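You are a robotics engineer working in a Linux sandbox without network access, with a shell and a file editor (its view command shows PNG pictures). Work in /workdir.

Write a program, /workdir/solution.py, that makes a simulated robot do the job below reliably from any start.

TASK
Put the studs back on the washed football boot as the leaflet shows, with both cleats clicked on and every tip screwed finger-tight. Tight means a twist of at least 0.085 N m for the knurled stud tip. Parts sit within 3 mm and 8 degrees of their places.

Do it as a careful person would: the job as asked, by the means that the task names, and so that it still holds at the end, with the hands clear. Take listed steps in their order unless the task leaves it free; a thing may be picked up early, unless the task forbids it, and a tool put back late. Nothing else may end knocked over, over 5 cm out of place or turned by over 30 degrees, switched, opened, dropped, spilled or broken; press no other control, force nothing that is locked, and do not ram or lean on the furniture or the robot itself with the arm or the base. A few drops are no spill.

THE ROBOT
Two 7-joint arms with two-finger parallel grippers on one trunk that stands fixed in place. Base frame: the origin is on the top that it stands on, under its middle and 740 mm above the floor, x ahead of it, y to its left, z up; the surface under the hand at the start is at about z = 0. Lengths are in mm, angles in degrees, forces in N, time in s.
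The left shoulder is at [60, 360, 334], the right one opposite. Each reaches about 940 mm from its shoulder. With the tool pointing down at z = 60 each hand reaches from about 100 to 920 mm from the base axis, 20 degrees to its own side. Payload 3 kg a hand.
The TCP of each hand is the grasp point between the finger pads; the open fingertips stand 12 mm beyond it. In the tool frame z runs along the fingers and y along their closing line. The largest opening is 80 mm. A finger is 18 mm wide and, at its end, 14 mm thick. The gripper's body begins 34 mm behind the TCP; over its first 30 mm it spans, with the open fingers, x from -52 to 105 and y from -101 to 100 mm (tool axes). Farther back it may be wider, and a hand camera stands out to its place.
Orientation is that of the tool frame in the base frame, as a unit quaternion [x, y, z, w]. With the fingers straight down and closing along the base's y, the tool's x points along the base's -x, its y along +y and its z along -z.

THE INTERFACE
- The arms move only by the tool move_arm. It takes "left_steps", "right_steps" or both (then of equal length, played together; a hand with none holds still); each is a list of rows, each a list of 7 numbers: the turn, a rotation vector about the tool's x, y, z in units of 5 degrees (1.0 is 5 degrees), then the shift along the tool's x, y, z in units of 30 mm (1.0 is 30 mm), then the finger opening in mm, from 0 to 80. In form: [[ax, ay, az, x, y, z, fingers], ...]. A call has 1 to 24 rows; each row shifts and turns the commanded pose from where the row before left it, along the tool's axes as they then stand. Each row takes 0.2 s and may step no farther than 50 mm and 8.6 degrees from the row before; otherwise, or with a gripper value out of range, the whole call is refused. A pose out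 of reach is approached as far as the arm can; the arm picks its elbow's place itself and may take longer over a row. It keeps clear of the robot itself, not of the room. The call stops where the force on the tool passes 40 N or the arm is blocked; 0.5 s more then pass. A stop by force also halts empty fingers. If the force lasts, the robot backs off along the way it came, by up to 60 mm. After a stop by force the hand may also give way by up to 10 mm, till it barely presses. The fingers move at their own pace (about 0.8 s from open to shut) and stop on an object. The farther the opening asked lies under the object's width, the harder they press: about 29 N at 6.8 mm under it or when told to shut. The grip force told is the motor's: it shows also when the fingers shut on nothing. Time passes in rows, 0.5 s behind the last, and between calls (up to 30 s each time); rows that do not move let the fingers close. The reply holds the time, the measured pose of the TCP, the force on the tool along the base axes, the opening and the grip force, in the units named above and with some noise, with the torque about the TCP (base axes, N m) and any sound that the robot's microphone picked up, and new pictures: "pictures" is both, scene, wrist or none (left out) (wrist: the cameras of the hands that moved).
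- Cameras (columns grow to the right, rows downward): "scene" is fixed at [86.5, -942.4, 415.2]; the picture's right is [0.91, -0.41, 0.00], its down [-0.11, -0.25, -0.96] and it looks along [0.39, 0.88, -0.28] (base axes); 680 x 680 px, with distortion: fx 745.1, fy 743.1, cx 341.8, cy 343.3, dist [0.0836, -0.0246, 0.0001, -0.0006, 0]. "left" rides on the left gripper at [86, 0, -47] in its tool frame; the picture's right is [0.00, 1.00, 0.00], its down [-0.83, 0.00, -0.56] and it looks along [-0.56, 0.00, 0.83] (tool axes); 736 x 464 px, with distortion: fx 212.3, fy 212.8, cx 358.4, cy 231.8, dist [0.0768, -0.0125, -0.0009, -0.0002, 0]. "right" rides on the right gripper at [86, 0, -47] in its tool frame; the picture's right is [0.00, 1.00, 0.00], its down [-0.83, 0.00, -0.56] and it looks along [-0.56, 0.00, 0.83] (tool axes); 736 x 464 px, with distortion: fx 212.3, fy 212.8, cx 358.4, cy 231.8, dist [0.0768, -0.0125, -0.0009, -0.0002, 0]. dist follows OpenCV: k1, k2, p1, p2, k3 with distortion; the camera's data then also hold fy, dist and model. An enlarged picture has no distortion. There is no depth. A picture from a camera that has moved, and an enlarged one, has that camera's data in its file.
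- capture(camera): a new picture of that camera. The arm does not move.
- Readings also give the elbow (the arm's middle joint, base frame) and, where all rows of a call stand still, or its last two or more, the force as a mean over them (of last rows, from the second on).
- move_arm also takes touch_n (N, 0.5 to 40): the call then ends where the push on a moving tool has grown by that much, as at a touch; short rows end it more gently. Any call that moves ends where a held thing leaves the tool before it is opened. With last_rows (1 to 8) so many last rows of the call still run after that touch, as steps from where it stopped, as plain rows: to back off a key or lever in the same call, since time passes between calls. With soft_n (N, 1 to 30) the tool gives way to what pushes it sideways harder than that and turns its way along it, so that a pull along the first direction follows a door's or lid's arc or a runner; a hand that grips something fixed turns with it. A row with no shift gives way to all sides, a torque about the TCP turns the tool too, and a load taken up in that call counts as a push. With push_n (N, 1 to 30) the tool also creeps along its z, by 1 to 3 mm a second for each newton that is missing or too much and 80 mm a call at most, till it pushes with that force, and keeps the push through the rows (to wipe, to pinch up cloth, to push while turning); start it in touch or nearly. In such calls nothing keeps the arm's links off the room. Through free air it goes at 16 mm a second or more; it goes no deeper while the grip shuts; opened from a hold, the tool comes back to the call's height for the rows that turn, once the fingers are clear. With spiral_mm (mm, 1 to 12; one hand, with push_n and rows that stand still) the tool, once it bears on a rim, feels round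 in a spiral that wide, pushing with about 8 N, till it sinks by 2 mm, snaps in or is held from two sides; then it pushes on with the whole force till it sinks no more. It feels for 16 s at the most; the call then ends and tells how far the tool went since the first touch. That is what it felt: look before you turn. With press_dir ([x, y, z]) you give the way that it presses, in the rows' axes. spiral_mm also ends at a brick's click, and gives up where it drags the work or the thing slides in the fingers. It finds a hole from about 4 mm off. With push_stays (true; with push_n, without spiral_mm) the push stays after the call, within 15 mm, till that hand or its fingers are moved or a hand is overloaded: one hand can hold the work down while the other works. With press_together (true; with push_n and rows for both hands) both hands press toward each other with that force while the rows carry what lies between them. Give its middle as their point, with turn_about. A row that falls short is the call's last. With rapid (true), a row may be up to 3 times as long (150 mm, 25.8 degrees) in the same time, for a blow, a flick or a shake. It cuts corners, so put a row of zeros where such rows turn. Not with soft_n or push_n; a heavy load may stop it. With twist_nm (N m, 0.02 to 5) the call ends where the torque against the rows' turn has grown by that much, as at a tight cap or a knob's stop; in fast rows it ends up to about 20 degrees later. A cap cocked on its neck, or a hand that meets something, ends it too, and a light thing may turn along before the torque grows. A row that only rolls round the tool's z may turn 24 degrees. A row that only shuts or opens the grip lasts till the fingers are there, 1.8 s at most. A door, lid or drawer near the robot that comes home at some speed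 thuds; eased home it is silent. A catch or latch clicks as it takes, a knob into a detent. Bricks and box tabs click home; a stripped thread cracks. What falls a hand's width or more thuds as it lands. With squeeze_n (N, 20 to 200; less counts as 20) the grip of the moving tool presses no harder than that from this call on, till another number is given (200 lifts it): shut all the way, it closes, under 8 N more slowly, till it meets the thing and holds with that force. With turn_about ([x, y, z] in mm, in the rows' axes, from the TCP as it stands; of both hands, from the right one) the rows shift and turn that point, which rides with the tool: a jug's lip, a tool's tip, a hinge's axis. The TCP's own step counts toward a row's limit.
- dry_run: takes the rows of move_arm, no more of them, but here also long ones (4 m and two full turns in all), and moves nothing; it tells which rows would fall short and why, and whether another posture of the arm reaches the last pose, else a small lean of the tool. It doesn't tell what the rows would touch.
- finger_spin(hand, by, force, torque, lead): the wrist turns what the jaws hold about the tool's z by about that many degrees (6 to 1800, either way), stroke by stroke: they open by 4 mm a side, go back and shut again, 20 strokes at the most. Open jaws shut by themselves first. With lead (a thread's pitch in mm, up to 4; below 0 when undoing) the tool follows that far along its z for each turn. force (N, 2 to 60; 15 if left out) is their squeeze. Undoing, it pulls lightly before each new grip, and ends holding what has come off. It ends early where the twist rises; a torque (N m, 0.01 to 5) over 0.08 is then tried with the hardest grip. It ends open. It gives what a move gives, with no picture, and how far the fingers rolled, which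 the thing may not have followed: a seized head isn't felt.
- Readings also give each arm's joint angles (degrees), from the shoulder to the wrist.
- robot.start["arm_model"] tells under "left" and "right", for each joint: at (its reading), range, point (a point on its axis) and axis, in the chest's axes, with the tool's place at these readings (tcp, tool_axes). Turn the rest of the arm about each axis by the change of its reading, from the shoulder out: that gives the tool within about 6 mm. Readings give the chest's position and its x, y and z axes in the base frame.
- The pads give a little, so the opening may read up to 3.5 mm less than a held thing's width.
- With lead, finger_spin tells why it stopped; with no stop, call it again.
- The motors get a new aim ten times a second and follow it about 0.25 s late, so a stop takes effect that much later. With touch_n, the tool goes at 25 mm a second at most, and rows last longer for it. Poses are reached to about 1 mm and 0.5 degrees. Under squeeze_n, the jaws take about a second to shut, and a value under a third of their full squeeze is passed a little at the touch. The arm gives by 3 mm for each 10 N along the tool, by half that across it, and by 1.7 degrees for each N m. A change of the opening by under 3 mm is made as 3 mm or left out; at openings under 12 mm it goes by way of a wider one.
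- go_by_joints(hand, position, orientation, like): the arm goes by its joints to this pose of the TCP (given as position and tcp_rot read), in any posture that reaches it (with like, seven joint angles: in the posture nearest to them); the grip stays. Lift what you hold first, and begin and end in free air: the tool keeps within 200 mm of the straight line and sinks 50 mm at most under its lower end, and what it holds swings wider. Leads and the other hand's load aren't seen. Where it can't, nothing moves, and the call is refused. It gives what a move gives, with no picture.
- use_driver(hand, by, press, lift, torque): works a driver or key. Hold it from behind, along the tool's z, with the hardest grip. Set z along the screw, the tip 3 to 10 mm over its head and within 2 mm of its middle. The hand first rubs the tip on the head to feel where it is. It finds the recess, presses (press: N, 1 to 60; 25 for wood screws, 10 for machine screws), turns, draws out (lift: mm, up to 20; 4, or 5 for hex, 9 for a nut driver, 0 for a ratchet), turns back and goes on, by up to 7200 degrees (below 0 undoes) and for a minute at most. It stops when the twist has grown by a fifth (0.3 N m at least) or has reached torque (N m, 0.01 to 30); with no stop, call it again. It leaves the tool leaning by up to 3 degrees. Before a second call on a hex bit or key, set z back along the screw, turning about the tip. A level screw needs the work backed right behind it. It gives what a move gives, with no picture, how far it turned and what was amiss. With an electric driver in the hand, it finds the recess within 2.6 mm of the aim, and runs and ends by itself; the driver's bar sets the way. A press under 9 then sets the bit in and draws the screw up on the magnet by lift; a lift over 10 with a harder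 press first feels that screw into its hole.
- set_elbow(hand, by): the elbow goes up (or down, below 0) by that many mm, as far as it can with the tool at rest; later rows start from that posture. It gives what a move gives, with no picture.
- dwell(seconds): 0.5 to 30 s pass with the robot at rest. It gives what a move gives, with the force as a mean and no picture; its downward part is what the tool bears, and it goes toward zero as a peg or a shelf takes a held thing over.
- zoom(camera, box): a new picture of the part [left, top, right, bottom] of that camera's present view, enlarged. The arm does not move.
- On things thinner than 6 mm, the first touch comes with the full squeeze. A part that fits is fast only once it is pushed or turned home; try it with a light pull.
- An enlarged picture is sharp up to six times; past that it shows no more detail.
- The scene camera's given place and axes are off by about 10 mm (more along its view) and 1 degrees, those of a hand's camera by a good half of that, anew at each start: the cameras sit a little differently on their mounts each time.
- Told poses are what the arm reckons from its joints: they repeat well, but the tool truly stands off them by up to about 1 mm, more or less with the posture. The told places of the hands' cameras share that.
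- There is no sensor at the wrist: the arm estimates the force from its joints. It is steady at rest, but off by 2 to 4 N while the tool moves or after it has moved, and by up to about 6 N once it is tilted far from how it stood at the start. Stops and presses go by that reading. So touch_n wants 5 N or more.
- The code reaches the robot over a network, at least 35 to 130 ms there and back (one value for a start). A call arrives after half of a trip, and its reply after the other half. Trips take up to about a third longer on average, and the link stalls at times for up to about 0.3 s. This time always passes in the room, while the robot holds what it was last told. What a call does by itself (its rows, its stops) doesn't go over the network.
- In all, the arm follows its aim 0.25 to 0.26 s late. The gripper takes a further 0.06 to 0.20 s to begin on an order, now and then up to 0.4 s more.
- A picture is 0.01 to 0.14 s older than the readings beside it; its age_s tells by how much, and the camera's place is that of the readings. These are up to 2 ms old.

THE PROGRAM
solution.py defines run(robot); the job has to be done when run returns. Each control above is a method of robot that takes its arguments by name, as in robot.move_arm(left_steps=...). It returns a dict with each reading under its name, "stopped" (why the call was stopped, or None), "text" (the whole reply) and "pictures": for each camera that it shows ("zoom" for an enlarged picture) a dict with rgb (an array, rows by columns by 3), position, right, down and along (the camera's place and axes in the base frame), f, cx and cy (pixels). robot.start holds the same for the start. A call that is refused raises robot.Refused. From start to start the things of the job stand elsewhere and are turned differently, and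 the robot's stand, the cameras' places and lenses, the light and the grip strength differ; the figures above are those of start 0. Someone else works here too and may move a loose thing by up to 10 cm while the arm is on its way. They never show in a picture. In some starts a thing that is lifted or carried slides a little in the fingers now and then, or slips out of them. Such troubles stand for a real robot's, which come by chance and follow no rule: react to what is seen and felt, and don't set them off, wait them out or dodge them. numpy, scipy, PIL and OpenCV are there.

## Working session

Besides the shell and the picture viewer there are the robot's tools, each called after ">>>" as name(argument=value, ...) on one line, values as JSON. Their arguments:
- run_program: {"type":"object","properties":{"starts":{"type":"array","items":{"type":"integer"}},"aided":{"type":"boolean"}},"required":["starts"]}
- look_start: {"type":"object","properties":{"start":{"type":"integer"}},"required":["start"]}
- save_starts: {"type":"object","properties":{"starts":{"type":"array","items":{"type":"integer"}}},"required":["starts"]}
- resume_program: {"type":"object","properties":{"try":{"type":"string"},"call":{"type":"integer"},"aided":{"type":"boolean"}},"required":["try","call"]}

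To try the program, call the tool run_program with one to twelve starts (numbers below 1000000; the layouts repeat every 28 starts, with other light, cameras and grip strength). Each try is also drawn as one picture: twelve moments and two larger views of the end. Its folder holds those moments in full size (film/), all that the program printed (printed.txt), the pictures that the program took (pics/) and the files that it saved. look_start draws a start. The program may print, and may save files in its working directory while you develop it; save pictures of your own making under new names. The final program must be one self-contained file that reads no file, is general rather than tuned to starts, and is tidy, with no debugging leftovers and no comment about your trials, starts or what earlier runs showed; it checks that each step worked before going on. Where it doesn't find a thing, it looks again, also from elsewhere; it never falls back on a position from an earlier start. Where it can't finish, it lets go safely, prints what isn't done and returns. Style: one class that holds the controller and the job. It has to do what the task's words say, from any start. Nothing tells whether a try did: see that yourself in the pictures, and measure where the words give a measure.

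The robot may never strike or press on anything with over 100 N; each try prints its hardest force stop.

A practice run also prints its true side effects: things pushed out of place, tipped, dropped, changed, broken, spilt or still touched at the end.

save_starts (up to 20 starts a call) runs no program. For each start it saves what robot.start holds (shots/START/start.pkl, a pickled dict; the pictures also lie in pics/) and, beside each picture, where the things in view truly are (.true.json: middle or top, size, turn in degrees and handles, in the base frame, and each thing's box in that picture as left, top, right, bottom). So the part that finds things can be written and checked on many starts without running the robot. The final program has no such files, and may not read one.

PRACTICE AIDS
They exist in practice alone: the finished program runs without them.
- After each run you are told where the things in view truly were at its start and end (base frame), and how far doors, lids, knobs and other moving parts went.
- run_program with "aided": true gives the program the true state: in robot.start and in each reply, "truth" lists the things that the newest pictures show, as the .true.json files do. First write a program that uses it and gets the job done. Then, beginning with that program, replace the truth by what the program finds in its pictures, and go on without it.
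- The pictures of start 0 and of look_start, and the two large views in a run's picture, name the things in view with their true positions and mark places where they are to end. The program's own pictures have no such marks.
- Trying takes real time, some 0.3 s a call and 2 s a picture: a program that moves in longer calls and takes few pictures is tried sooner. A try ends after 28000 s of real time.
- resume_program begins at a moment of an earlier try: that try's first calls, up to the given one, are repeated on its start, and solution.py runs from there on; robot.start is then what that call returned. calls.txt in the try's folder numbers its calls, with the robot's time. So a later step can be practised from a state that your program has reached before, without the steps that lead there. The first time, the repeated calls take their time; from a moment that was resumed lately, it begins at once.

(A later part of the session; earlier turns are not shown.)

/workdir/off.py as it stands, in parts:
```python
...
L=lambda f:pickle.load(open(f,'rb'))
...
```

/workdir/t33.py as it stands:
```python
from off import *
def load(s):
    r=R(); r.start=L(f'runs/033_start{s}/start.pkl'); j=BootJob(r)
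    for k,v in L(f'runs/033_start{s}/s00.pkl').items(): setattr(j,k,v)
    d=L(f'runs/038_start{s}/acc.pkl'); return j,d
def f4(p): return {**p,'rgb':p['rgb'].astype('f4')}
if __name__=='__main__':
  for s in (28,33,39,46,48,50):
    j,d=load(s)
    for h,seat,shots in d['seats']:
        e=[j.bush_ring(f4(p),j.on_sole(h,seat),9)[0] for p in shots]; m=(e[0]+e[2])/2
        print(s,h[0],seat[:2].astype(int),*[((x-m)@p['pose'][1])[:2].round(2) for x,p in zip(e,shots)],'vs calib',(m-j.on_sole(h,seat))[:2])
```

```bash
cd /workdir && cat > t39.py <<'E'
from off import *
R_=L('probesR.pkl')
np.set_printoptions(precision=0)
for name in ('own','oth'):
    rows=[r for r in R_ if r[0]==name and r[1]>37 and r[6]<100]
    rows.sort(key=lambda r:(r[6],r[1]))
    print(name,len(rows))
    print(' '.join(f'{r[1]:.0f}/L{r[2]:.0f}/z{r[6]:.0f}' for r in rows))
rows=[r for r in R_ if r[0]=='otharm']
print(' '.join(f'{r[1]:.0f}/L{r[2]:.0f}/g{r[3]:.0f}/z{r[6]:.0f}' for r in rows))
rows=[r for r in R_ if r[0]=='mast']
print(' '.join(f'{r[1]:.0f}/L{r[2]:.0f}/z{r[6]:.0f}' for r in rows))
E
python t39.py; python - <<'E'
import pickle,numpy as np
DB=pickle.load(open('/workdir/db.pkl','rb'))
for n,d in DB.items() if isinstance(DB,dict) else enumerate(DB):
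    o=[]
    for t in d['parts']:
        c=np.array(t['centre'])
        r=min(np.hypot(c[0]-60,c[1]-360),np.hypot(c[0]-60,c[1]+360))
        if r<230: o.append(f"{t['name'][:6]}({c[0]:.0f},{c[1]:.0f})r{r:.0f}")
    print(n,d['boot'].round(),' '.join(o))
E
```

```text
own 14
105/Lnan/z20 47/Lnan/z45 51/Lnan/z45 67/Lnan/z45 61/Lnan/z90 74/Lnan/z90 81/Lnan/z90 119/L47/z90 135/Lnan/z90 139/Lnan/z90 151/Lnan/z90 152/Lnan/z90 155/Lnan/z90 157/Lnan/z90
oth 12
38/L30/z20 39/L57/z20 42/L18/z20 58/L3/z20 71/L16/z20 38/L30/z45 38/L90/z45 44/L-15/z45 83/L5/z45 148/L190/z45 43/L70/z90 128/Lnan/z90
5/L66/g0/z190 -9/L51/g-15/z190 19/L18/g-5/z190 -15/L56/g-19/z190 0/L12/g6/z190 -1/L12/g1/z190 -10/L37/g-7/z190 -18/L37/g-2/z190 -7/L37/g-8/z190 -18/Lnan/g53/z190 -1/L49/g-2/z190 2/L31/g-15/z190 33/L22/g21/z45 31/L20/g4/z90 11/L11/g-3/z190 -12/L7/g8/z190 7/L18/g0/z190 12/L23/g3/z190 -0/L56/g-3/z190 -7/L42/g-18/z190 11/L42/g-6/z190 -16/L46/g2/z190 65/L11/g37/z45 80/L23/g21/z90 43/L-16/g-6/z90 71/L8/g-3/z190 68/L11/g-1/z190 34/L4/g2/z90 13/L6/g-6/z190 -17/L44/g4/z190 -9/L53/g-11/z190 -20/L43/g-24/z190 34/L-6/g17/z20 26/L-12/g2/z45 8/L-5/g-10/z190 -20/L44/g7/z190 -20/L28/g-10/z190 -21/L32/g-2/z190 65/L-12/g39/z90 76/L-1/g11/z190 50/L52/g9/z190 -7/L69/g5/z190 -18/L89/g-10/z190 19/L52/g-2/z190 -18/L45/g-6/z190 -12/L31/g9/z190 4/L54/g15/z190 -4/L10/g3/z190 -7/L7/g4/z190 2/L60/g0/z190 -14/L47/g-24/z190 35/L4/g3/z90 10/L4/g-8/z190 -13/L47/g7/z190 77/L6/g-3/z190 41/L47/g8/z190 -14/L53/g12/z190 1/L12/g2/z190 5/L17/g2/z190 -7/L46/g-19/z190 -2/L56/g-1/z190 32/L26/g2/z90 2/L28/g-1/z190 -18/L63/g-25/z190 -6/L7/g-27/z190 -8/L79/g-14/z190 -12/L59/g-1/z190 41/L-17/g-0/z45 46/L47/g12/z90 -4/L8/g-7/z190 5/L-12/g-31/z190 -14/L52/g-25/z190 -21/L14/g-6/z190 42/L-18/g-0/z45 43/L45/g12/z90 -7/L5/g-9/z190 13/L-12/g-28/z190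 16/L42/g13/z90 -4/L43/g8/z190 -1/L23/g23/z90 -7/L102/g2/z190 14/L78/g8/z190 -11/L31/g-14/z190 -17/L39/g-0/z190 1/L35/g-13/z190 -13/L46/g6/z190 -17/L46/g-5/z190 10/L55/g-3/z190 -7/L55/g4/z190 -5/L9/g-18/z190 -10/L4/g2/z190 0/L14/g9/z190 -11/L24/g-8/z190 -23/L17/g1/z190 -11/L52/g-22/z190 1/L31/g-0/z190 -4/L9/g-6/z190 -14/L48/g-2/z190 19/L56/g-3/z190 33/L-17/g1/z45 35/L40/g11/z90 5/L18/g2/z190 5/L-10/g-28/z190 -6/L7/g2/z190 5/L18/g-1/z190 30/L-9/g9/z20 39/L1/g3/z90 -31/L36/g7/z190 15/L6/g-3/z190 20/L18/g14/z90 -17/L48/g-0/z190 19/L47/g8/z190 -29/L33/g-8/z190 32/L11/g-0/z90 2/L17/g2/z190 6/L15/g-6/z190
-19/Lnan/z20 -13/Lnan/z45 -1/L40/z90 172/Lnan/z190 -16/L3/z20 8/Lnan/z20 -13/L9/z45 6/Lnan/z45 12/L19/z90 28/L13/z90 49/L13/z190 50/L16/z190 -11/L22/z20 -7/L36/z20 -14/L24/z45 -10/L47/z45 6/L26/z90 -5/L49/z90 12/L27/z190 -15/L12/z20 -24/L-10/z20 -13/L11/z45 -22/L-8/z45 -14/L0/z90 -15/L-8/z90 12/L-4/z190 19/L6/z190 26/Lnan/z45 -16/Lnan/z20 -13/Lnan/z45 12/Lnan/z90 14/L1/z190 -8/Lnan/z20 -15/Lnan/z20 -7/Lnan/z45 -14/Lnan/z45 9/Lnan/z90 -21/L52/z20 -13/L65/z45 -19/L47/z20 9/Lnan/z20 -13/L59/z45 6/Lnan/z45 1/L49/z90 -22/L24/z20 -20/L45/z20 -13/L31/z45 -13/L60/z45 -2/L27/z90 -1/L55/z90 -16/L10/z20 -13/L13/z45 -8/L83/z20 -11/L75/z20 -3/L93/z45 -15/L69/z45 -13/L66/z90 -12/L36/z20 -11/L57/z20 -10/L40/z45 -12/Lnan/z45 6/Lnan/z90 11/Lnan/z190 32/Lnan/z20 -24/L-6/z20 -10/L2/z45 -4/L8/z90 3/L19/z190 -30/L-30/z20 -16/L14/z20 -15/L-26/z45 -13/L19/z45 -19/L-22/z90 4/L18/z90 -3/L-7/z190 6/L21/z190 -1/L2/z20 -14/L29/z20 -7/L-2/z45 -14/L31/z45 7/L7/z90 4/L33/z90 28/L24/z190 37/Lnan/z45 24/Lnan/z90 -16/L39/z20 -13/L54/z45 -12/Lnan/z20 -15/Lnan/z45 -2/Lnan/z90 0/L61/z190 -9/L13/z190 -14/Lnan/z20 0/Lnan/z45 -17/Lnan/z20 -21/Lnan/z20 -13/Lnan/z45 -13/Lnan/z45 3/Lnan/z90 7/Lnan/z190 -12/L39/z20 -14/L48/z45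 -4/L23/z90 -15/Lnan/z20 2/Lnan/z20 -15/Lnan/z45 -15/Lnan/z45 -9/L42/z90 -16/L35/z20 -15/L26/z20 -13/L49/z45 -11/L30/z45 -11/L23/z20 -16/L-7/z20 -10/L30/z45 -13/L-5/z45 -14/L54/z20 -14/L55/z45 8/L50/z90 11/L37/z190 -16/L17/z20 -13/L15/z45 10/L16/z90 -16/L41/z20 -25/L4/z20 -13/L50/z45 -13/L6/z45 4/L43/z90 -14/L50/z20 -1/L20/z20 -14/L49/z45 -5/L18/z45 1/L39/z90 8/L18/z90 13/L13/z190 -13/L5/z20 -16/L39/z20 -12/L2/z45 -14/L30/z45 -7/L1/z90 -9/L19/z90 -10/L-7/z190 9/L19/z190 -11/L0/z20 -11/L-2/z45 5/L-3/z90 12/L4/z190 -21/L22/z20 -15/L27/z45 -16/L42/z20 -17/L8/z20 -13/L54/z45 -9/L13/z45 3/L51/z90 -8/Lnan/z20 -15/L33/z20 4/Lnan/z45 30/Lnan/z20 -19/L41/z20 -13/L58/z45 -8/Lnan/z90 -22/L37/z20 -13/L42/z45
0 [290. -50.   0.] orange(228,296)r180 orange(229,246)r204 white (278,298)r227 knurle(250,-392)r193
1 [240.  50.   0.] blue c(157,209)r179 knurle(149,-261)r133 knurle(176,-315)r124 knurle(154,-167)r215 knurle(191,-189)r215 blue c(186,419)r139
2 [ 290. -100.    0.] blue c(236,282)r193
3 [290. -50.   0.] orange(191,258)r166 orange(206,210)r209 white (239,272)r199 blue c(286,368)r226 knurle(200,-234)r188 knurle(265,-282)r219
4 [290.  50.   0.] knurle(210,-208)r214
5 [240. -50.   0.] blue c(166,216)r179 knurle(183,-212)r192
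6 [ 240. -200.    0.] blue c(148,161)r218 knurle(184,-468)r164
7 [290.  50.   0.] knurle(219,-264)r186
8 [290.   0.   0.] 
9 [290.  50.   0.] blue c(211,238)r194 knurle(223,-313)r170 knurle(258,-338)r199
10 [290. 150.   0.] knurle(231,213)r225
11 [290. -50.   0.] orange(230,299)r181 orange(241,250)r212 white (279,310)r225 knurle(255,-385)r197 knurle(270,-438)r224
12 [240. 100.   0.] knurle(162,-246)r153 knurle(226,-290)r180
13 [290. -50.   0.] orange(236,268)r199 knurle(224,-262)r191 knurle(257,-335)r199 white (279,294)r229 blue c(273,362)r213
14 [ 290. -150.    0.] blue c(236,-239)r214
15 [290. -50.   0.] blue c(252,356)r192 blue c(232,306)r180
16 [290.  50.   0.] knurle(237,-245)r211 knurle(237,-277)r195
17 [290. -50.   0.] knurle(235,-332)r177 knurle(245,-418)r194
18 [290. -50.   0.] orange(214,276)r175 orange(188,233)r180 white (162,190)r198 white (136,148)r225 white (257,249)r226 white (230,207)r229 knurle(186,-174)r225
19 [290.  50.   0.] blue c(229,269)r192 knurle(265,-305)r212
20 [290.   0.   0.] orange(235,318)r180 orange(233,269)r195 white (231,219)r222 white (285,317)r229 blue c(222,369)r162 knurle(255,-364)r195
21 [290. 150.   0.] blue c(214,477)r193
22 [290. -50.   0.] knurle(238,-298)r188
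23 [ 240. -100.    0.] orange(209,299)r161 orange(193,252)r171 white (177,204)r195 white (256,284)r210 white (240,236)r219 knurle(180,-310)r130 white (162,157)r227 knurle(174,-425)r131
24 [290. -50.   0.] knurle(213,-256)r185
25 [ 190. -150.    0.] orange(145,237)r150 orange(159,188)r198 white (193,250)r173 white (207,202)r216 knurle(118,-162)r206 knurle(157,-492)r164
26 [190.   0.   0.] white (256,270)r216 white (228,229)r213 blue c(127,183)r189 knurle(166,190)r200 knurle(120,-240)r134 knurle(134,-157)r216 knurle(226,-382)r167
27 [290. -50.   0.] orange(275,327)r218 orange(243,289)r196 white (211,250)r187 white (180,212)r191 knurle(237,-257)r205 knurle(200,-307)r150
```

```bash
cd /workdir; grep -h "slipped\|shifted" runs/0{26,33,38}*/log.txt | head; grep -n "RAISED\|blocked\|forearm" runs/033_start48/log.txt | cut -c1-260 | head -20; python t36.py 2>&1 | tail -15; python - <<'E'
import pickle,glob
for f in sorted(glob.glob('/workdir/runs/0[23]*/s00.pkl')):
    d=pickle.load(open(f,'rb'))
    if len(d['boards'])<2: print(f,list(d['boards']))
E
```

```text
117   offer RAISED Trouble('the cleat has shifted in the fingers')
117  mount_part RAISED Trouble('the cleat has shifted in the fingers')
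290   offer RAISED Trouble('the orange collar has shifted in the fingers') p[267.2  42.9 207.8] F[-1.2  1.4 -0.9] w16.3 g44.3
290  mount_part RAISED Trouble('the orange collar has shifted in the fingers') 
297   travel RAISED Trouble('the orange collar slipped out of the fingers') p[475.6  -5.9 264.8] F[-2.1  0.8 -1.9] w0.0 g34.2 [  32.7    4.6    7.6  123.1    0.5   53.5 -138.9]
297  put_aside RAISED Trouble('the orange collar slipped out of the fingers') p[475.6  -5.9 264.8] F[-2.1  0.8 -1.9] w0.0 g34.2
866  leave RAISED Trouble('the tip slipped out of the fingers') p[320.6 -53.5 217.9] F[ 1.3 -3.   0.5] w0.0 g30.0 [ 49.6  -0.7   8.2 138.    0.3  42.4  57.8]
189   travel RAISED Trouble('the tip slipped out of the fingers') p[430.7 -19.  259.3] F[-0.9  0.1  1.1] w0.0 g19.9 [ 36.   -3.7   5.8 135.4   5.   45.  -39.8]
189  put_aside RAISED Trouble('the tip slipped out of the fingers') p[430.7 -19.  259.3] F[-0.9  0.1  1.1] w0.0 g19.9
18:159   travel RAISED Trouble('the right arm was held up on its way') p[234.1 359.3  73.4] F[ 2.4 -1.3  1.4] w21.2 g0.1 [ 52.   55.6  30.2  81.8 -26.   44.5 -39.6]
19:159   pick RAISED Trouble('the right arm was held up on its way') p[234.1 359.3  73.4] F[ 2.4 -1.3  1.4] w21.2 g0.1 [ 52.   55.6  30.2  81.8 -26.   44.5 -39.6]
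20:159  mount_part RAISED Trouble('the right arm was held up on its way') 
23:191   pick RAISED Trouble('the fingers met something beside the cleat') p[224.3 365.5  30. ] F[-2.5  1.1 -1.1] w21.0 g0.0 [ -23.1   30.6   48.5  168.   102.   -29.7 -124.2]
24:191  mount_part RAISED Trouble('the fingers met something beside the cleat') 
27:228   pick RAISED Trouble('the fingers met something beside the cleat') p[227.8 363.1  34.6] F[ 1.4 -0.5  0.3] w21.2 g0.0 [ 45.5  63.   37.2  82.8 -31.3  36.8 -40.9]
28:228  mount_part RAISED Trouble('the fingers met something beside the cleat') 
31:264   pick RAISED Trouble('the fingers met something beside the cleat') p[228.8 361.8  24.1] F[-4.4  2.  -0.6] w21.0 g0.1 [ -4.1  26.2  33.  165.4 110.1 -21.5  47.4]
32:264  mount_part RAISED Trouble('the fingers met something beside the cleat') 
64:445   travel RAISED Trouble('the left arm was held up on its way') p[ 263.3 -362.6   76.6] F[-2.4  2.5 -2.4] w21.0 g0.0 [  50.5   62.    36.2   70.3  -37.5   59.2 -183. ]
65:445   pick RAISED Trouble('the left arm was held up on its way') p[ 263.3 -362.6   76.6] F[-2.4  2.5 -2.4] w21.0 g0.0 [  50.5   62.    36.2   70.3  -37.5   59.2 -183. ]
66:445  mount_part RAISED Trouble('the left arm was held up on its way') 
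69:463   pick RAISED Trouble('the fingers met something beside the tip') p[ 261.4 -363.    29.2] F[-3.7  1.7  2. ] w21.0 g0.4 [  52.    66.9   34.5   67.9  -38.9   56.3 -183.2]
70:463  mount_part RAISED Trouble('the fingers met something beside the tip') 
173:1421    ! move_arm [] stopped in row 2 (right hand): the arm was blocked (forearm on something outside); the commanded pose is now t
174:1421   put_aside RAISED Trouble('the right hand met something') p[481.  120.   28.7] F[ 1.  -1.4  0.7] w12.4 g43.1
175:1421  mount_part RAISED Trouble('the right hand met something') 
177:1427   ! move_arm [] stopped in row 4 (right hand): the arm was blocked (forearm on something outside); the commanded pose is now t
opp -0.09 0.52 1.02
check 0.01 0.7 1.71
los 0.05 0.82 1.87
lostouch 0.77 0.76 2.19
0.3 los 0.11 0.51 
0.3 lostouch 0.32 0.49 
0.5 los 0.09 0.57 [-0.   1.3  1.4  0.   0.8  0.2 -0.1 -0.  -0.6 -0.2 -0.6  0.1 -0.5  0.7 -1.  -0.7 -0.4  0.   0.2  0.2 -1.1  0.4  0.3  0.2  0.2  0.3  0.4  0.1  0.1  0.8]
0.5 lostouch 0.45 0.54 [ 0.2  1.4  1.6  0.2  1.   0.3  0.   0.3 -0.3  0.  -0.2  0.4 -0.1  1.  -0.  -0.3  0.3  0.9  0.7  0.6 -0.7  0.8  1.   0.1  0.8  0.5  1.1 -0.   1.   0.8]
0.7 los 0.08 0.66 
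0.7 lostouch 0.58 0.62 
[ 0.   0.7  1.   0.3  0.5  0.2 -0.1 -0.  -0.6 -0.1 -0.5  0.4 -0.7  1.1 -0.4 -0.4  0.   0.3  0.5 -0.5 -0.7  0.1  0.8 -0.1  0.2  0.9  0.5 -0.   0.2  0.3]
[-0.1  1.9  1.8 -0.3  1.2  0.3  0.  -0.  -0.7 -0.3 -0.7 -0.3 -0.4  0.4 -1.6 -1.  -0.7 -0.2 -0.2  1.  -1.6  0.8 -0.2  0.6  0.2 -0.3  0.4  0.3  0.1  1.3]
[ 0.4  2.2  2.2  0.1  1.6  0.4  0.2  0.6  0.   0.2  0.1  0.3  0.5  1.   0.4 -0.3  0.6  1.6  0.8  1.7 -0.7  1.5  1.1  0.3  1.4  0.   1.7 -0.   1.7  1.4]
[ nan  0.6  0.1  0.2  0.4  nan -0.5  0.1 -0.7  0.1 -0.8  0.2 -1.   nan -0.1  nan  nan  0.1  nan  nan  nan -1.   nan -0.1  nan  0.8  nan  nan  0.1  nan]
[ 0.6 -1.5 -1.2  0.2 -0.7 -0.5  0.5  0.9  0.5  0.1  0.5 -0.7  0.6 -0.8  0.8  0.7  0.2 -1.2 -1.   1.   0.2 -0.2 -1.6  0.2 -0.7 -0.6 -0.8  0.1 -0.5  0.1]
/workdir/runs/033_start46/s00.pkl ['block']
```

```bash
cd /workdir && cat t35.py | head -40; cat t30.py; ls runs/033_start46 | head -80 | tr '\n' ' '; ls runs/033_start46/pics | head -60 | tr '\n' ' '
```

```text
from t33 import *
GT=iter([.6,-1.75,-1.4,.3,-.95,-.55,-1.6, -.5,.35, .9,1.15,0,1.2,-.9,1.1,-.8,1.55, 1.1,.95,0,-1, -1.8,1.35,-.55,.15,-2.4,-.95, .15,-.55,-.7,-.7,0,-.35,0,-.9])
rows=[]
for s in (28,33,39,46,48,50):
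    j,d=load(s)
    for r in d['picks']:
        gt=next(GT); part=r['part']; place,axes=r['grip']['pose']; h=r['hand']
        def est(p):
            p=f4(p); g=j.search(p,[part],3)[0]; return j.refine(j.cut_out(p,part['at'],24,8),g,np.diag([3,3,.01]))['at']
        e=[est(p) for p in r['shots']]
        X=lambda a:((a-place)@axes)[0]
        tri=dz=np.nan
        if len(e)>1:
            A=[];b=[]
            for p,x in zip(r['shots'],e):
                u=j.unit(x-j.viewpoint(p)[0]); M=np.eye(3)-np.outer(u,u); A.append(M); b.append(M@x)
            t=np.linalg.lstsq(np.vstack(A[:2]),np.hstack(b[:2]),rcond=None)[0]; tri=X(t); dz=t[2]-part['at'][2]
        opp=X((e[0]+e[2])/2) if len(e)>2 else np.nan
        touch=r['touch'][0][0][2]-12-j.ground(part['at']) if 'touch' in r else np.nan
        c=r['check']['at']; sight=c-j.lens[h]['position']; z0=r['prior']['at'][2]
        los=lambda z:c[0]+(z-c[2])*sight[0]/sight[2]
        drift=((r['open']['pose'][0]-r['above'][0])@axes)[0]; d2=((place-r['open']['pose'][0])@axes)
        rows.append([gt,r['prior']['at'][0],X(e[0]),tri,opp,c[0],los(z0),los(z0-touch),touch])
        print(s,h[0],part['kind'][0],'gt %.1f prior %.1f near %.1f tri %.1f opp %.1f check %.1f los %.1f lostouch %.1f touch %.1f'%tuple(rows[-1]),'dz %.1f z0 %.1f drift %.1f'%(dz,z0,drift),d2.round(1),'y %.1f %.1f'%(r['prior']['at'][1],c[1]),r['w'])
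R_=np.array(rows); print('zero',R_[:,0].std())
for k,n in enumerate('prior near tri opp check los lostouch'.split(),1):
    e=R_[:,k]-R_[:,0]; print(n,np.nanmean(e).round(2),np.nanstd(e).round(2),np.nanmax(abs(e)).round(2))
import sys
from off import *
run=sys.argv[1]
ims=[]
for f in sorted(glob.glob(f'runs/{run}/k*_sight_seat.pkl')):
    p=L(f); im=np.clip(p['rgb'].astype('f4')[...,::-1]*1.3,0,255).astype('uint8')
    im=cv2.resize(im,(490,307)); cv2.putText(im,os.path.basename(f)[:4]+str(p['args'][1][:2]),(5,20),0,.6,(0,255,255),2); ims.append(im)
sheet(ims[int(sys.argv[2]):][:9],3)
calls.txt film film.png k001_examine.pkl k002_check_grip.pkl k003_sight_seat.pkl k004_examine.pkl k005_check_grip.pkl k006_sight_seat.pkl k007_examine.pkl k008_examine.pkl k009_examine.pkl k010_check_grip.pkl k011_sight_seat.pkl k012_examine.pkl k013_check_grip.pkl k014_sight_seat.pkl k015_examine.pkl k016_check_grip.pkl k017_sight_seat.pkl k018_examine.pkl k019_check_grip.pkl k020_sight_seat.pkl k021_examine.pkl k022_check_grip.pkl k023_sight_seat.pkl k024_examine.pkl k025_check_grip.pkl k026_sight_seat.pkl k027_examine.pkl k028_check_grip.pkl k029_sight_seat.pkl k030_examine.pkl k031_check_grip.pkl k032_sight_seat.pkl k033_examine.pkl k034_check_grip.pkl k035_examine.pkl k036_check_grip.pkl k037_sight_seat.pkl k038_examine.pkl k039_check_grip.pkl k040_examine.pkl k041_check_grip.pkl k042_sight_seat.pkl k043_examine.pkl k044_check_grip.pkl k045_examine.pkl k046_check_grip.pkl k047_sight_seat.pkl k048_examine.pkl k049_examine.pkl k050_examine.pkl k051_examine.pkl log.txt pics printed.txt s00.pkl s01.pkl s02.pkl s03.pkl s04.pkl s05.pkl s06.pkl s07.pkl s08.pkl s09.pkl s10.pkl s11.pkl s12.pkl s13.pkl solution.py start.pkl 000_left.json 000_left.png 000_right.json 000_right.png 000_scene.json 000_scene.png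 006_left.json 006_left.png 007_zoom.json 007_zoom.png 008_zoom.json 008_zoom.png 012_zoom.json 012_zoom.png 013_zoom.json 013_zoom.png 016_zoom.json 016_zoom.png 017_zoom.json 017_zoom.png 021_zoom.json 021_zoom.png 022_zoom.json 022_zoom.png 027_zoom.json 027_zoom.png 028_zoom.json 028_zoom.png 036_right.json 036_right.png 037_zoom.json 037_zoom.png 038_zoom.json 038_zoom.png 042_zoom.json 042_zoom.png 043_zoom.json 043_zoom.png 046_zoom.json 046_zoom.png 047_zoom.json 047_zoom.png 051_zoom.json 051_zoom.png 052_zoom.json 052_zoom.png 057_zoom.json 057_zoom.png 058_zoom.json 058_zoom.png 066_zoom.json 066_zoom.png 067_zoom.json 067_zoom.png 068_zoom.json 068_zoom.png 069_zoom.json 069_zoom.png 070_left.json 070_left.png 
```

```bash
cd /workdir && for f in $(grep -l "slipped\|shifted" runs/0*/log.txt); do echo == $f; grep -n -B5 -A7 "slipped\|shifted" $f | cut -c1-210 | head -42; done
```

```text
== runs/026_start11/log.txt
5- [ 410.1  -49.4]
6- [ 360.1  -> None {'peg board': '[267.8 230.6 102.8]', 'block': '[ 321.1 -300.9   90.7]'} w[250 201]1.7 w[288 261]1.7 w[261 152]1.7 w[277 311]1.7 o[228 299]1.6 o[238 248]1.6 c[206   8]1.6 c[379 241]1.5 t[ 255
7-81   plan_fetch (cleat [206.3   8.2   7. ]  1.55) (cleat [379.3 241.1   7. ] -> <r y120 t0 c0.2 (cleat [379.3 241.1   7. ]  1.52)>  
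8-102   examine right -> (cleat [381.2 239.2   7. ]  2.00) k1 w22.3 
9-117    check_grip right -> (cleat [ 0.2 -0.4  6.2] [0.12, -0.01, -0.99] 0.46) k2 w12.4 
10:117   offer RAISED Trouble('the cleat has shifted in the fingers')
11:117  mount_part RAISED Trouble('the cleat has shifted in the fingers')
12-118    check_grip right -> (cleat [ 2.6 -0.3  6.2]  0.48) k3 w12.4 
13-128   put_aside right left right -> None  
14-128  recover  -> None  
15-128   plan_fetch (cleat [480.   -9.4   7. ]  2.00) (cleat [206.3   8.2   7. ] -> <l y150 t0 c0.5 (cleat [480.   -9.4   7. ]  2.00)>  
16-142   examine left -> (cleat [483.   -8.1   7. ]  2.00) k4 w23.0 
17-157    check_grip left -> (cleat [ 1.5 -0.3  6.9]  0.56) k5 w12.4 
18-157    sight_seat left [  0.  -27.  147.3] -> [289.8 -75.3 148.2] k6 w12.4 
== runs/033_start39/log.txt
32-266   excess right cleat [ -3.  -90.  147.3] -> 0.0  
33-268  mount_part cleat [ -3.  -90.  147.3] -> None DONE boot[288.1 -48.1   0. ] cpu8
34-268   plan_fetch (orange [240.7 250.7  21. ]  1.62) (orange [230.1 299.5  21. -> <r [144   0   0   0   0] c0.4 (orange [240.7 250.7  21. ]  1.62)>  
35-277   examine right -> (orange [240.5 249.9  21. ]  2.00) k10 w25.1 T orang[0.5 0.1 0. ]/0 
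36-290    check_grip right -> (orange [3.3 1.2 8.9]  0.65) k11 w16.3 T orang[ 1.6  3.2 -1.9]/0 
37:290   offer RAISED Trouble('the orange collar has shifted in the fingers') p[267.2  42.9 207.8] F[-1.2  1.4 -0.9] w16.3 g44.3
38:290  mount_part RAISED Trouble('the orange collar has shifted in the fingers') 
39-291   check_grip right -> (orange [3.6 1.  9.3]  0.64) k12 w16.3 T orang[ 1.7  3.3 -1.8]/0 
40:297   travel RAISED Trouble('the orange collar slipped out of the fingers') p[475.6  -5.9 264.8] F[-2.1  0.8 -1.9] w0.0 g34.2 [  32.7    4.6    7.6  123.1    0.5   53.5 -138.9]
41:297  put_aside RAISED Trouble('the orange collar slipped out of the fingers') p[475.6  -5.9 264.8] F[-2.1  0.8 -1.9] w0.0 g34.2
42-303  survey [475.6  -5.9 264.8] -> None {'peg board': '[270.  228.8 102.3]', 'block': '[ 319.7 -300.7   90. ]'} w[250 199]1.7 w[261 151]1.7 o[475  -7]1.7 w[288 259]1.7 w[277 308]1.6 o[228 298]1.6 t[ 254 -385
43-303   plan_fetch (orange [475.2  -6.6   5. ]  1.67) (orange [228.2 297.8  21. -> <r [144   0   0   0   0] c0.3 (orange [475.2  -6.6   5. ]  1.67)>  
44-315   examine right -> (orange [475.4  -6.7   5. ]  2.00) k13 w25.1 T orang[0.6 0.7 0. ]/0 
45-327    check_grip right -> (orange [1.2 0.8 9.1]  0.77) k14 w16.8 T orang[-0.3  1.4 -0.2]/0 
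46-327    sight_seat right [-21.  91. 150.] -> [268.   43.2 150.3] k15 w16.8  
47-332   offer right [-21.  91. 150.] -> None p[269.4  44.1 164.7] F[ 0.1  1.2 -2. ] w16.8 g44.1 sunk1.6 
48-334   wriggle right [-21.  91. 150.] 2.8 -> None p[269.8  44.2 157.4] F[0.5 0.6 7.8] w16.6 g43.8 sunk8.9 
== runs/033_start50/log.txt
121-851     sight_seat left [ 28.   -5.  146.4] -> [320.3 -55.1 146.2] k40 w12.7  
122-855    offer left [ 28.   -5.  146.4] -> None p[320.2 -55.1 167.5] F[ 0.  -1.4  0.9] w12.5 g37.8 sunk-2.1 
123-864    wriggle RAISED Trouble('the tip does not go onto its seat') p[320.3 -56.  167.3] F[-1.  -0.5  9.5] w12.5 g38.2
124-864   screw_in RAISED Trouble('the tip does not go onto its seat') p[320.3 -56.  167.3] F[-1.  -0.5  9.5] w12.5 g38.2
125-864  mount_part RAISED Trouble('the tip does not go onto its seat') 
126:866  leave RAISED Trouble('the tip slipped out of the fingers') p[320.6 -53.5 217.9] F[ 1.3 -3.   0.5] w0.0 g30.0 [ 49.6  -0.7   8.2 138.    0.3  42.4  57.8]
127-869  survey [320.6 -53.5 217.9] -> None {'peg board': '[339.2 256.5  99.5]', 'block': '[ 320.3 -298.9   90. ]'} t[ 265 -184]1.4 t[ 404 -308]1.1 t[334 -80]1.1 
128-869   plan_fetch (tip [ 264.6 -184.3    8. ]  1.37) (tip [ 404.  -308.3    8. -> <l [0 0 0 0 0] c0.0 (tip [ 404.  -308.3    8. ]  1.10)>  
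129-878   examine left -> (tip [ 403.3 -308.9    8. ]  2.00) k41 w21.0 T knurl[ 0.7 -0.1  0. ]/0 
130-892     check_grip left -> (tip [ 1.2  0.2 11.2]  0.63) k42 w12.7 T knurl[ 0.6 -0.9 -0.1]/1 
131-892     sight_seat RAISED Trouble('the bushes are not where they were') p[320.3 -55.  204.3] F[-1.8 -2.   0.9] w12.7 g37.9
132-892    offer RAISED Trouble('the bushes are not where they were') p[320.3 -55.  204.3] F[-1.8 -2.   0.9] w12.7 g37.9
133-892   screw_in RAISED Trouble('the bushes are not where they were') p[320.3 -55.  204.3] F[-1.8 -2.   0.9] w12.7 g37.9
== runs/038_start33/log.txt
4-131   check_grip left -> (tip [ 1.   0.3 11.3]  0.56) k4 w12.6 T knurl[ 1.8 -0.8 -1.3]/11 
5-140  put_aside left left -> None <l [] c0.3 (tip [400.   -8.6   8. ]  2.00)>T knurl[ 1.  -2.4  0. ]/0 
6-152  examine right -> (tip [401.  -10.1   8. ]  2.00) k5 w20.9 T knurl[ 0.  -0.9  0. ]/0 
7-174  check_grip right -> (tip [ 0.3  0.1 11.4]  0.67) k6 w13.0 T knurl[-0.5 -0.3  0.8]/11 
8-184   check_grip right -> (tip [ 0.7  0.1 11.6]  0.67) k7 w13.0 T knurl[-0.5 -0.5  0.6]/11 
9:189   travel RAISED Trouble('the tip slipped out of the fingers') p[430.7 -19.  259.3] F[-0.9  0.1  1.1] w0.0 g19.9 [ 36.   -3.7   5.8 135.4   5.   45.  -39.8]
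10:189  put_aside RAISED Trouble('the tip slipped out of the fingers') p[430.7 -19.  259.3] F[-0.9  0.1  1.1] w0.0 g19.9
```

```bash
cd /workdir && cut -c1-200 runs/038_start33/log.txt; cat exp32.py; grep -h "check_grip" runs/03[38]*/log.txt | grep -v "/[0-2] *$" | cut -c1-150
```

```text
92  examine left -> None k1 w20.9 T knurl[ 15. -75.  -1.]/90 
102  examine left -> (tip [ 362.3 -360.5    8. ]  2.00) k2 w20.9 T knurl[-0.3 -0.5  0. ]/0 
122  check_grip left -> (tip [ 1.6  0.4 10.9]  0.53) k3 w12.6 T knurl[ 2.1 -1.4 -1.7]/11 
131   check_grip left -> (tip [ 1.   0.3 11.3]  0.56) k4 w12.6 T knurl[ 1.8 -0.8 -1.3]/11 
140  put_aside left left -> None <l [] c0.3 (tip [400.   -8.6   8. ]  2.00)>T knurl[ 1.  -2.4  0. ]/0 
152  examine right -> (tip [401.  -10.1   8. ]  2.00) k5 w20.9 T knurl[ 0.  -0.9  0. ]/0 
174  check_grip right -> (tip [ 0.3  0.1 11.4]  0.67) k6 w13.0 T knurl[-0.5 -0.3  0.8]/11 
184   check_grip right -> (tip [ 0.7  0.1 11.6]  0.67) k7 w13.0 T knurl[-0.5 -0.5  0.6]/11 
189   travel RAISED Trouble('the tip slipped out of the fingers') p[430.7 -19.  259.3] F[-0.9  0.1  1.1] w0.0 g19.9 [ 36.   -3.7   5.8 135.4   5.   45.  -39.8]
189  put_aside RAISED Trouble('the tip slipped out of the fingers') p[430.7 -19.  259.3] F[-0.9  0.1  1.1] w0.0 g19.9
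def start_id(robot):
    for s in (28, 33, 39, 46, 48, 50):
        if np.allclose(pickle.load(open(f'/workdir/runs/033_start{s}/start.pkl', 'rb'))['right_position'], robot.start['right_position'], atol=.3): return s
def roll_room(j, h):
    low, high = j.limits[h][6]; out = []
    for sign in (1, -1):
        rolls = sign * np.arange(0, 181, 15)
        rolled = j.joints(h) + np.outer(rolls, np.eye(7)[6] * MIRROR[h])
        _, _, tcp, axes = j.links(h, rolled)
        free = ((j.arm_clearance(h, rolled, j.joints(j.other(h))) > 8) & (j.hand_clearance(tcp, axes[6], 24) > 8) & (rolled[:, 6] > low + 15) & (rolled[:, 6] < high - 15))
        out.append(np.r_[0, rolls][np.argmin(np.r_[free, False])])
    return max(out, key=abs)
def shot(j, h, at, m, **kw):
    p = j.zoom(h, at, m); return {**p, 'rgb': p['rgb'].astype('f2'), 'pose': j.pose(h), **kw}
def present(j, h):
    o = j.other(h); sgn = 1 if o == 'left' else -1
    for P in ([400, -60 * sgn, 400], [400, 0, 450], [380, -100 * sgn, 450], [450, 0, 480]):
        P = np.array(P, float)
        for yaw in (90, 105, 120):
            ax = j.attitude(180 + sgn * yaw, -45)
            sight = ax @ j.lens[o]['along']
            a = j.best_posture(o, P - 230 * sight - ax @ j.lens[o]['position'], ax)
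            z = j.unit(-UP + sight * sight[2])
            for y in (sight, -sight):
                axes = np.array([np.cross(y, z), y, z]).T
                b = j.best_posture(h, P - 15 * z, axes)
                if a and b and a[1] + b[1] < 2 and j.arm_clearance(h, b[0][None], a[0])[0] > 5: return a[0], b[0], P
def run(robot):
    s = start_id(robot); j = resumed(robot, '033', s, 0); out = {'mount': j.mount, 'sole': j.sole, 'picks': [], 'seats': []}
    try:
        for h in HANDS:
            for seat in BUSHES[[0, 3, 4]]:
                plan = j.plan_seat(h, 'tip', seat)
                if not plan or plan['stroke'] < 180: continue
                j.fingers(h, 13); j.enter(plan); shots = []
                for a in (0, 90, 90):
                    if a: j.roll(h, a)
                    shots.append(shot(j, h, j.on_sole(h, seat), 20))
                j.roll(h, -180); j.leave(h); out['seats'].append((h, seat, shots))
        shows = {h: present(j, h) for h in HANDS}
        for n, (h, kind) in enumerate([('left', 'tip'), ('right', 'tip')] * 3 + [('left', 'cleat'), ('right', 'white')]):
            plan = next(filter(None, (j.straight_grip(p, [h]) for p in j.loose[::-1] if p['kind'] == kind)), None)
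            if not plan or not shows[h]: continue
            j.fingers(h, plan['opening']); j.enter(plan)
            part = j.examine(h, plan['part'])
            if not part or j.tilt_of(part) or part['kind'] != kind: j.leave(h); continue
            plan = j.best_plan(h, [j.grip_way(part, plan['grip'])])
            if not plan: j.leave(h); continue
            j.inside[h] = plan; j.settle(h, plan['places'][4], plan['axes'])
            rec = {'hand': h, 'part': part, 'shots': [shot(j, h, part['at'], 24)], 'plan': plan['places'][0]}
            room = roll_room(j, h); rec['room'] = room
            for a in [np.sign(room) * 90] * int(abs(room) // 90):
                j.roll(h, a); rec['shots'].append(shot(j, h, part['at'], 24))
            if abs(room) >= 90: j.roll(h, -np.sign(room) * 90 * (abs(room) // 90))
            j.settle(h, plan['places'][1], plan['axes']); rec['above'] = j.pose(h)
            if kind != 'white':
                j.feel_down(h, j.ground(part['at']) + 9); rec['touch'] = j.pose(h), j.state[h + '_ft_force']
                j.settle(h, plan['places'][1], plan['axes'])
            j.feel_down(h, plan['places'][0][2]); rec['open'] = shot(j, h, part['at'], 14)
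            rec['w'] = j.fingers(h, 0); rec['grip'] = shot(j, h, part['at'], 14)
            j.loose = [k for k in j.loose if k is not part]
            j.held[h] = j.in_tool(part, *j.pose(h)); j.leave(h)
            a, b, P = shows[h]
            j.travel(h, b); rec['prior'] = j.held[h]; rec['check'] = j.check_grip(h); rec['inhand'] = {**j.last, 'rgb': j.last['rgb'].astype('f2'), 'pose': j.pose(h)}
            j.travel(j.other(h), a); j.call('dwell', seconds=.5)
            rec['side'] = shot(j, j.other(h), P, 14, held=j.pose(h)); out['picks'].append(rec)
            j.park(j.other(h), P); j.put_aside(h, [h])
    except Exception: traceback.print_exc(limit=-2)
    pickle.dump(out, open('acc.pkl', 'wb')); print(len(out['seats']), len(out['picks']))
1238    check_grip right -> (tip [-4.3  0.9  8. ] [-0.82, 0.0, 0.57] 0.53) k51 w13.0 T knurl[-0.8 -0.3 -0.6]/180 
1279    check_grip left -> (tip [-2.5 -0.4 10.8] [-0.61, 0.0, -0.8] 0.66) k53 w13.0 T knurl[-0.2 -0.3  0.5]/90 
204    check_grip left -> (cleat [-1.4 -0.2 10.8] [-0.94, 0.0, 0.33] 0.72) k6 w12.6 T blue [-1.9 -0.5  0.4]/88 
246    check_grip right -> (cleat [-4.5  0.3  8.4] [-0.97, 0.0, -0.24] 0.67) k9 w12.6 T blue [ 0.4 -0.1 -0.3]/109 
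276    check_grip right -> (cleat [ 5.7 -0.   7.8] [0.85, -0.0, -0.52] 0.70) k11 w12.6 T blue [-4.2 -0.3  0.5]/88 
975    check_grip right -> (tip [-2.7  0.8 10.3] [-0.24, -0.1, -0.97] 0.44) k43 w13.0 T knurl[ 1.4 -1.5  0.3]/8 
1173   check_grip right -> (tip [-5.9 -0.8 11.1] [-0.42, -0.0, -0.91] 0.66) k49 w12.6 T knurl[ 0.3 -0.6 -1.9]/78 
1367    check_grip left -> (tip [ 5.9 -0.  10.4] [-0.81, 0.33, 0.49] 0.67) k56 w13.1 T knurl[ 0.4 -0.8  0.5]/90 
1430    check_grip right -> (tip [-1.3  1.  11.1] [-0.63, 0.0, -0.78] 0.59) k59 w12.4 T knurl[ 1.4 -0.1 -0.3]/90 
1220    check_grip right -> (tip [-1.6  0.1 11.6] [-0.63, -0.0, -0.77] 0.61) k48 w12.7 T knurl[ 1.2 -1.3  0.2]/90 
1412    check_grip right -> (tip [0.6 0.4 8.7] [-0.99, -0.0, 0.15] 0.71) k53 w12.4 T knurl[-0.4 -0.7  0.3]/135 
1422   check_grip right -> (tip [2.2 1.1 8.9] [-0.99, -0.0, 0.15] 0.56) k54 w12.4 T knurl[ 1.6 -1.   0.2]/90 
1555    check_grip left -> (tip [-0.4  0.3 10.6] [-0.71, 0.0, -0.7] 0.59) k62 w12.7 T knurl[-0.7 -0.1 -0.7]/90 
155   check_grip right -> (cleat [-1.1  0.6  5.9] [-0.16, 0.0, -0.99] 0.65) k4 w12.6 T blue [-0.3 -1.   0.3]/7 
107  check_grip left -> (tip [ 0.3 -0.1 11. ]  0.65) k2 w12.5 T knurl[ 0.3 -0.   0.3]/11 
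116   check_grip left -> (tip [ 0.2 -0.1 11. ]  0.67) k3 w12.5 T knurl[0.2 0.4 0.3]/11 
165  check_grip right -> (tip [ 0.2  0.  11.3]  0.67) k5 w12.5 T knurl[-1.1  0.3  0.3]/11 
176   check_grip right -> (tip [-0.   0.2 11.4]  0.68) k6 w12.5 T knurl[-1.   0.4  0.5]/11 
236  check_grip right -> (tip [ 0.1  0.1 10.6]  0.67) k9 w13.0 T knurl[-0.9 -0.2  0.5]/11 
247   check_grip right -> (tip [-0.1  0.3 10.8]  0.68) k10 w13.0 T knurl[-0.6 -0.1  0.6]/11 
295  check_grip left -> (tip [ 0.1 -0.2 10.5]  0.67) k12 w13.0 T knurl[ 0.3 -0.   0.4]/10 
305   check_grip left -> (tip [ 0.3 -0.2 10.4]  0.67) k13 w13.0 T knurl[ 0.3 -0.   0.5]/10 
353  check_grip right -> (tip [ 0.4  0.3 10.8]  0.70) k15 w13.0 T knurl[-1.7 -0.1 -0.4]/11 
362   check_grip right -> (tip [ 0.3  0.2 10.9]  0.69) k16 w13.0 T knurl[-1.2 -0.4  0.2]/11 
403  check_grip left -> (cleat [-0.4 -0.   6.7] [0.04, -0.0, -1.0] 0.67) k18 w12.5 T blue [ 0.8 -0.3  0.6]/11 
414   check_grip left -> (cleat [-0.5  0.   6.8] [0.03, -0.0, -1.0] 0.67) k19 w12.5 T blue [ 0.5 -0.1  0.7]/11 
452  check_grip right -> (white [ 1.2 -0.1 10. ]  0.61) k21 w16.5 T white[-2.4 -0.1  0. ]/11 
463   check_grip right -> (white [ 0.8 -0.1 10.1]  0.63) k22 w16.5 T white[-1.9 -0.2  0.2]/11 
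122  check_grip left -> (tip [ 1.6  0.4 10.9]  0.53) k3 w12.6 T knurl[ 2.1 -1.4 -1.7]/11 
131   check_grip left -> (tip [ 1.   0.3 11.3]  0.56) k4 w12.6 T knurl[ 1.8 -0.8 -1.3]/11 
174  check_grip right -> (tip [ 0.3  0.1 11.4]  0.67) k6 w13.0 T knurl[-0.5 -0.3  0.8]/11 
184   check_grip right -> (tip [ 0.7  0.1 11.6]  0.67) k7 w13.0 T knurl[-0.5 -0.5  0.6]/11 
108  check_grip left -> (tip [ 0.9  0.3 10.3]  0.66) k2 w12.2 T knurl[-0.3 -0.4  0.3]/11 
119   check_grip left -> (tip [ 1.   0.5 10.3]  0.65) k3 w12.2 T knurl[-0.  -0.4  0.5]/11 
168  check_grip right -> (tip [-0.1  0.1 10.8]  0.66) k5 w12.2 T knurl[0.5 0.4 0.1]/11 
179   check_grip right -> (tip [-0.2  0.2 10.7]  0.65) k6 w12.2 T knurl[0.5 0.1 0.2]/11 
226  check_grip left -> (tip [-0.1  0.3 11. ]  0.66) k8 w12.7 T knurl[-0.1  0.2  0.4]/11 
236   check_grip left -> (tip [-0.1  0.3 10.9]  0.65) k9 w12.7 T knurl[-0.1  0.5  0.5]/11 
283  check_grip right -> (tip [-0.   0.2 11.2]  0.66) k11 w12.0 T knurl[0.1 0.7 0.5]/11 
292   check_grip right -> (tip [-0.4  0.2 11.3]  0.66) k12 w12.0 T knurl[0.3 0.5 0.7]/11 
336  check_grip left -> (tip [-0.9  0.3 11. ]  0.63) k14 w12.7 T knurl[-0.6 -0.   0.2]/10 
346   check_grip left -> (tip [-0.9  0.3 11. ]  0.63) k15 w12.7 T knurl[-0.6  0.1  0.2]/10 
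391  check_grip right -> (tip [ 0.1  0.6 10.6]  0.65) k17 w12.7 T knurl[ 0.2  0.7 -0.2]/11 
402   check_grip right -> (tip [-0.3  0.5 10.5]  0.67) k18 w12.7 T knurl[ 0.5  0.5 -0. ]/11 
441  check_grip left -> (cleat [-0.5  0.3  6.5]  0.67) k20 w12.2 T blue [ 0.2 -0.1  0.2]/11 
450   check_grip left -> (cleat [-0.6  0.2  6.5]  0.67) k21 w12.2 T blue [-0.  -0.1 -0.3]/11 
489  check_grip right -> (white [ 0.8 -0.5 10.5]  0.63) k23 w16.3 T white[-1.   0.1 -0.7]/11 
499   check_grip right -> (white [ 0.6 -0.1 10.5]  0.64) k24 w16.1 T white[-0.6 -0.  -0.6]/11 
115  check_grip left -> (tip [-0.3  0.2 10.7]  0.64) k2 w12.9 T knurl[-1.1 -0.1  0.4]/11 
124   check_grip left -> (tip [ 0.1  0.2 10.5]  0.66) k3 w12.9 T knurl[-0.9  0.2  0.1]/11 
219  check_grip left -> (tip [-0.2  0.4 10.7]  0.66) k8 w12.6 T knurl[-1.4  0.   0.2]/11 
230   check_grip left -> (tip [ 0.1  0.4 10.6]  0.68) k9 w12.6 T knurl[-1.  -0.9  0.2]/11 
281  check_grip right -> (tip [-0.5  0.2 10.8]  0.72) k11 w12.9 T knurl[ 0.1 -0.3  0.5]/11 
292   check_grip right -> (tip [-0.3  0.3 10.8]  0.70) k12 w12.9 T knurl[-0.2 -0.2  0.3]/11 
349  check_grip left -> (cleat [-1.4  0.5  6.6]  0.67) k14 w13.2 T blue [-0.5 -0.2 -0.3]/11 
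361   check_grip left -> (cleat [-1.6  0.5  6.5]  0.67) k15 w13.2 T blue [-0.9 -0.2 -0.2]/11 
113  check_grip left -> (tip [-1.3  0.1 11.9]  0.64) k2 w12.2 T knurl[-0.7  0.6 -0. ]/11 
124   check_grip left -> (tip [-1.4  0.1 12. ]  0.64) k3 w12.2 T knurl[-0.7 -0.3 -0. ]/11 
172  check_grip right -> (tip [ 1.9 -1.  11.6]  0.66) k5 w12.2 T knurl[-1.  -0.6  0.5]/11 
182   check_grip right -> (tip [ 1.4 -0.8 11.7]  0.67) k6 w12.2 T knurl[-0.7 -0.5  0. ]/11 
265  check_grip left -> (tip [-1.2 -0.1  9.8]  0.70) k10 w12.7 T knurl[-1.5  0.1 -0. ]/11 
276   check_grip left -> (tip [-1.1 -0.1  9.8]  0.68) k11 w12.7 T knurl[-1.2  0.3 -0.3]/11 
326  check_grip right -> (tip [ 0.5 -0.6 11.3]  0.68) k13 w12.7 T knurl[-1.3 -1.   0.3]/10 
337   check_grip right -> (tip [ 0.3 -0.6 11.3]  0.69) k14 w12.7 T knurl[-0.3 -0.5  0.4]/10 
380  check_grip left -> (cleat [-2.   0.   7.6]  0.66) k16 w12.8 T blue [-0.  -0.1  0.3]/11 
391   check_grip left -> (cleat [-2.4  0.1  7.7] [0.03, 0.0, -1.0] 0.66) k17 w12.8 T blue [-0.4 -0.1  0.7]/11 
430  check_grip right -> (white [ 0.2 -0.6 10.7]  0.62) k19 w16.4 T white[-1.2 -1.  -0. ]/11 
440   check_grip right -> (white [ 0.3 -0.5 10.7]  0.62) k20 w16.4 T white[-1.3 -1.2  0.1]/11 
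108  check_grip left -> (tip [ 0.7  0.1 10.7]  0.55) k2 w12.7 T knurl[ 0.8  0.3 -0.2]/8 
117   check_grip left -> (tip [ 0.8  0.1 10.7]  0.55) k3 w12.7 T knurl[0.9 0.1 0.2]/9 
154  check_grip right -> (tip [-0.5  0.2 10.3]  0.72) k5 w12.7 T knurl[-0.7 -0.2  0.5]/11 
163   check_grip right -> (tip [-0.5  0.1 10.3]  0.72) k6 w12.7 T knurl[-0.6 -0.3  0.5]/11 
219  check_grip left -> (tip [-1.1 -0.2 11.6]  0.64) k8 w12.7 T knurl[0.5 0.4 1. ]/11 
228   check_grip left -> (tip [-0.8 -0.2 11.7]  0.62) k9 w12.7 T knurl[0.8 0.3 0.7]/11 
265  check_grip right -> (tip [-0.5 -0.1 11.1]  0.72) k11 w12.7 T knurl[-0.4  0.   0.5]/11 
276   check_grip right -> (tip [-0.8 -0.  11.1]  0.70) k12 w12.7 T knurl[-0.3 -0.2 -0. ]/11 
326  check_grip left -> (tip [ 0.3 -0.2 10.7]  0.63) k14 w12.7 T knurl[ 0.1 -0.1  0.5]/11 
336   check_grip left -> (tip [-0.1 -0.1 10.9]  0.65) k15 w12.7 T knurl[-0.1  0.5  0.7]/11 
382  check_grip right -> (tip [-0.6  0.   9.9]  0.70) k17 w12.5 T knurl[-0.1  0.2  0. ]/11 
392   check_grip right -> (tip [-0.6 -0.   9.8]  0.72) k18 w12.5 T knurl[0.  0.1 0.1]/11 
432  check_grip left -> (cleat [ 1.  -0.2  6.5]  0.64) k20 w12.9 T blue [1.4 0.7 0.8]/11 
442   check_grip left -> (cleat [ 0.6 -0.2  6.7]  0.66) k21 w12.7 T blue [ 1.  -0.2  0.2]/11 
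490  check_grip right -> (white [ 0.8 -0.2  9.2]  0.62) k23 w16.7 T white[-1.9 -0.2 -0. ]/10 
502   check_grip right -> (white [0.8 0.1 9.2]  0.62) k24 w16.7 T white[-1.8 -0.1  0.1]/10 
```

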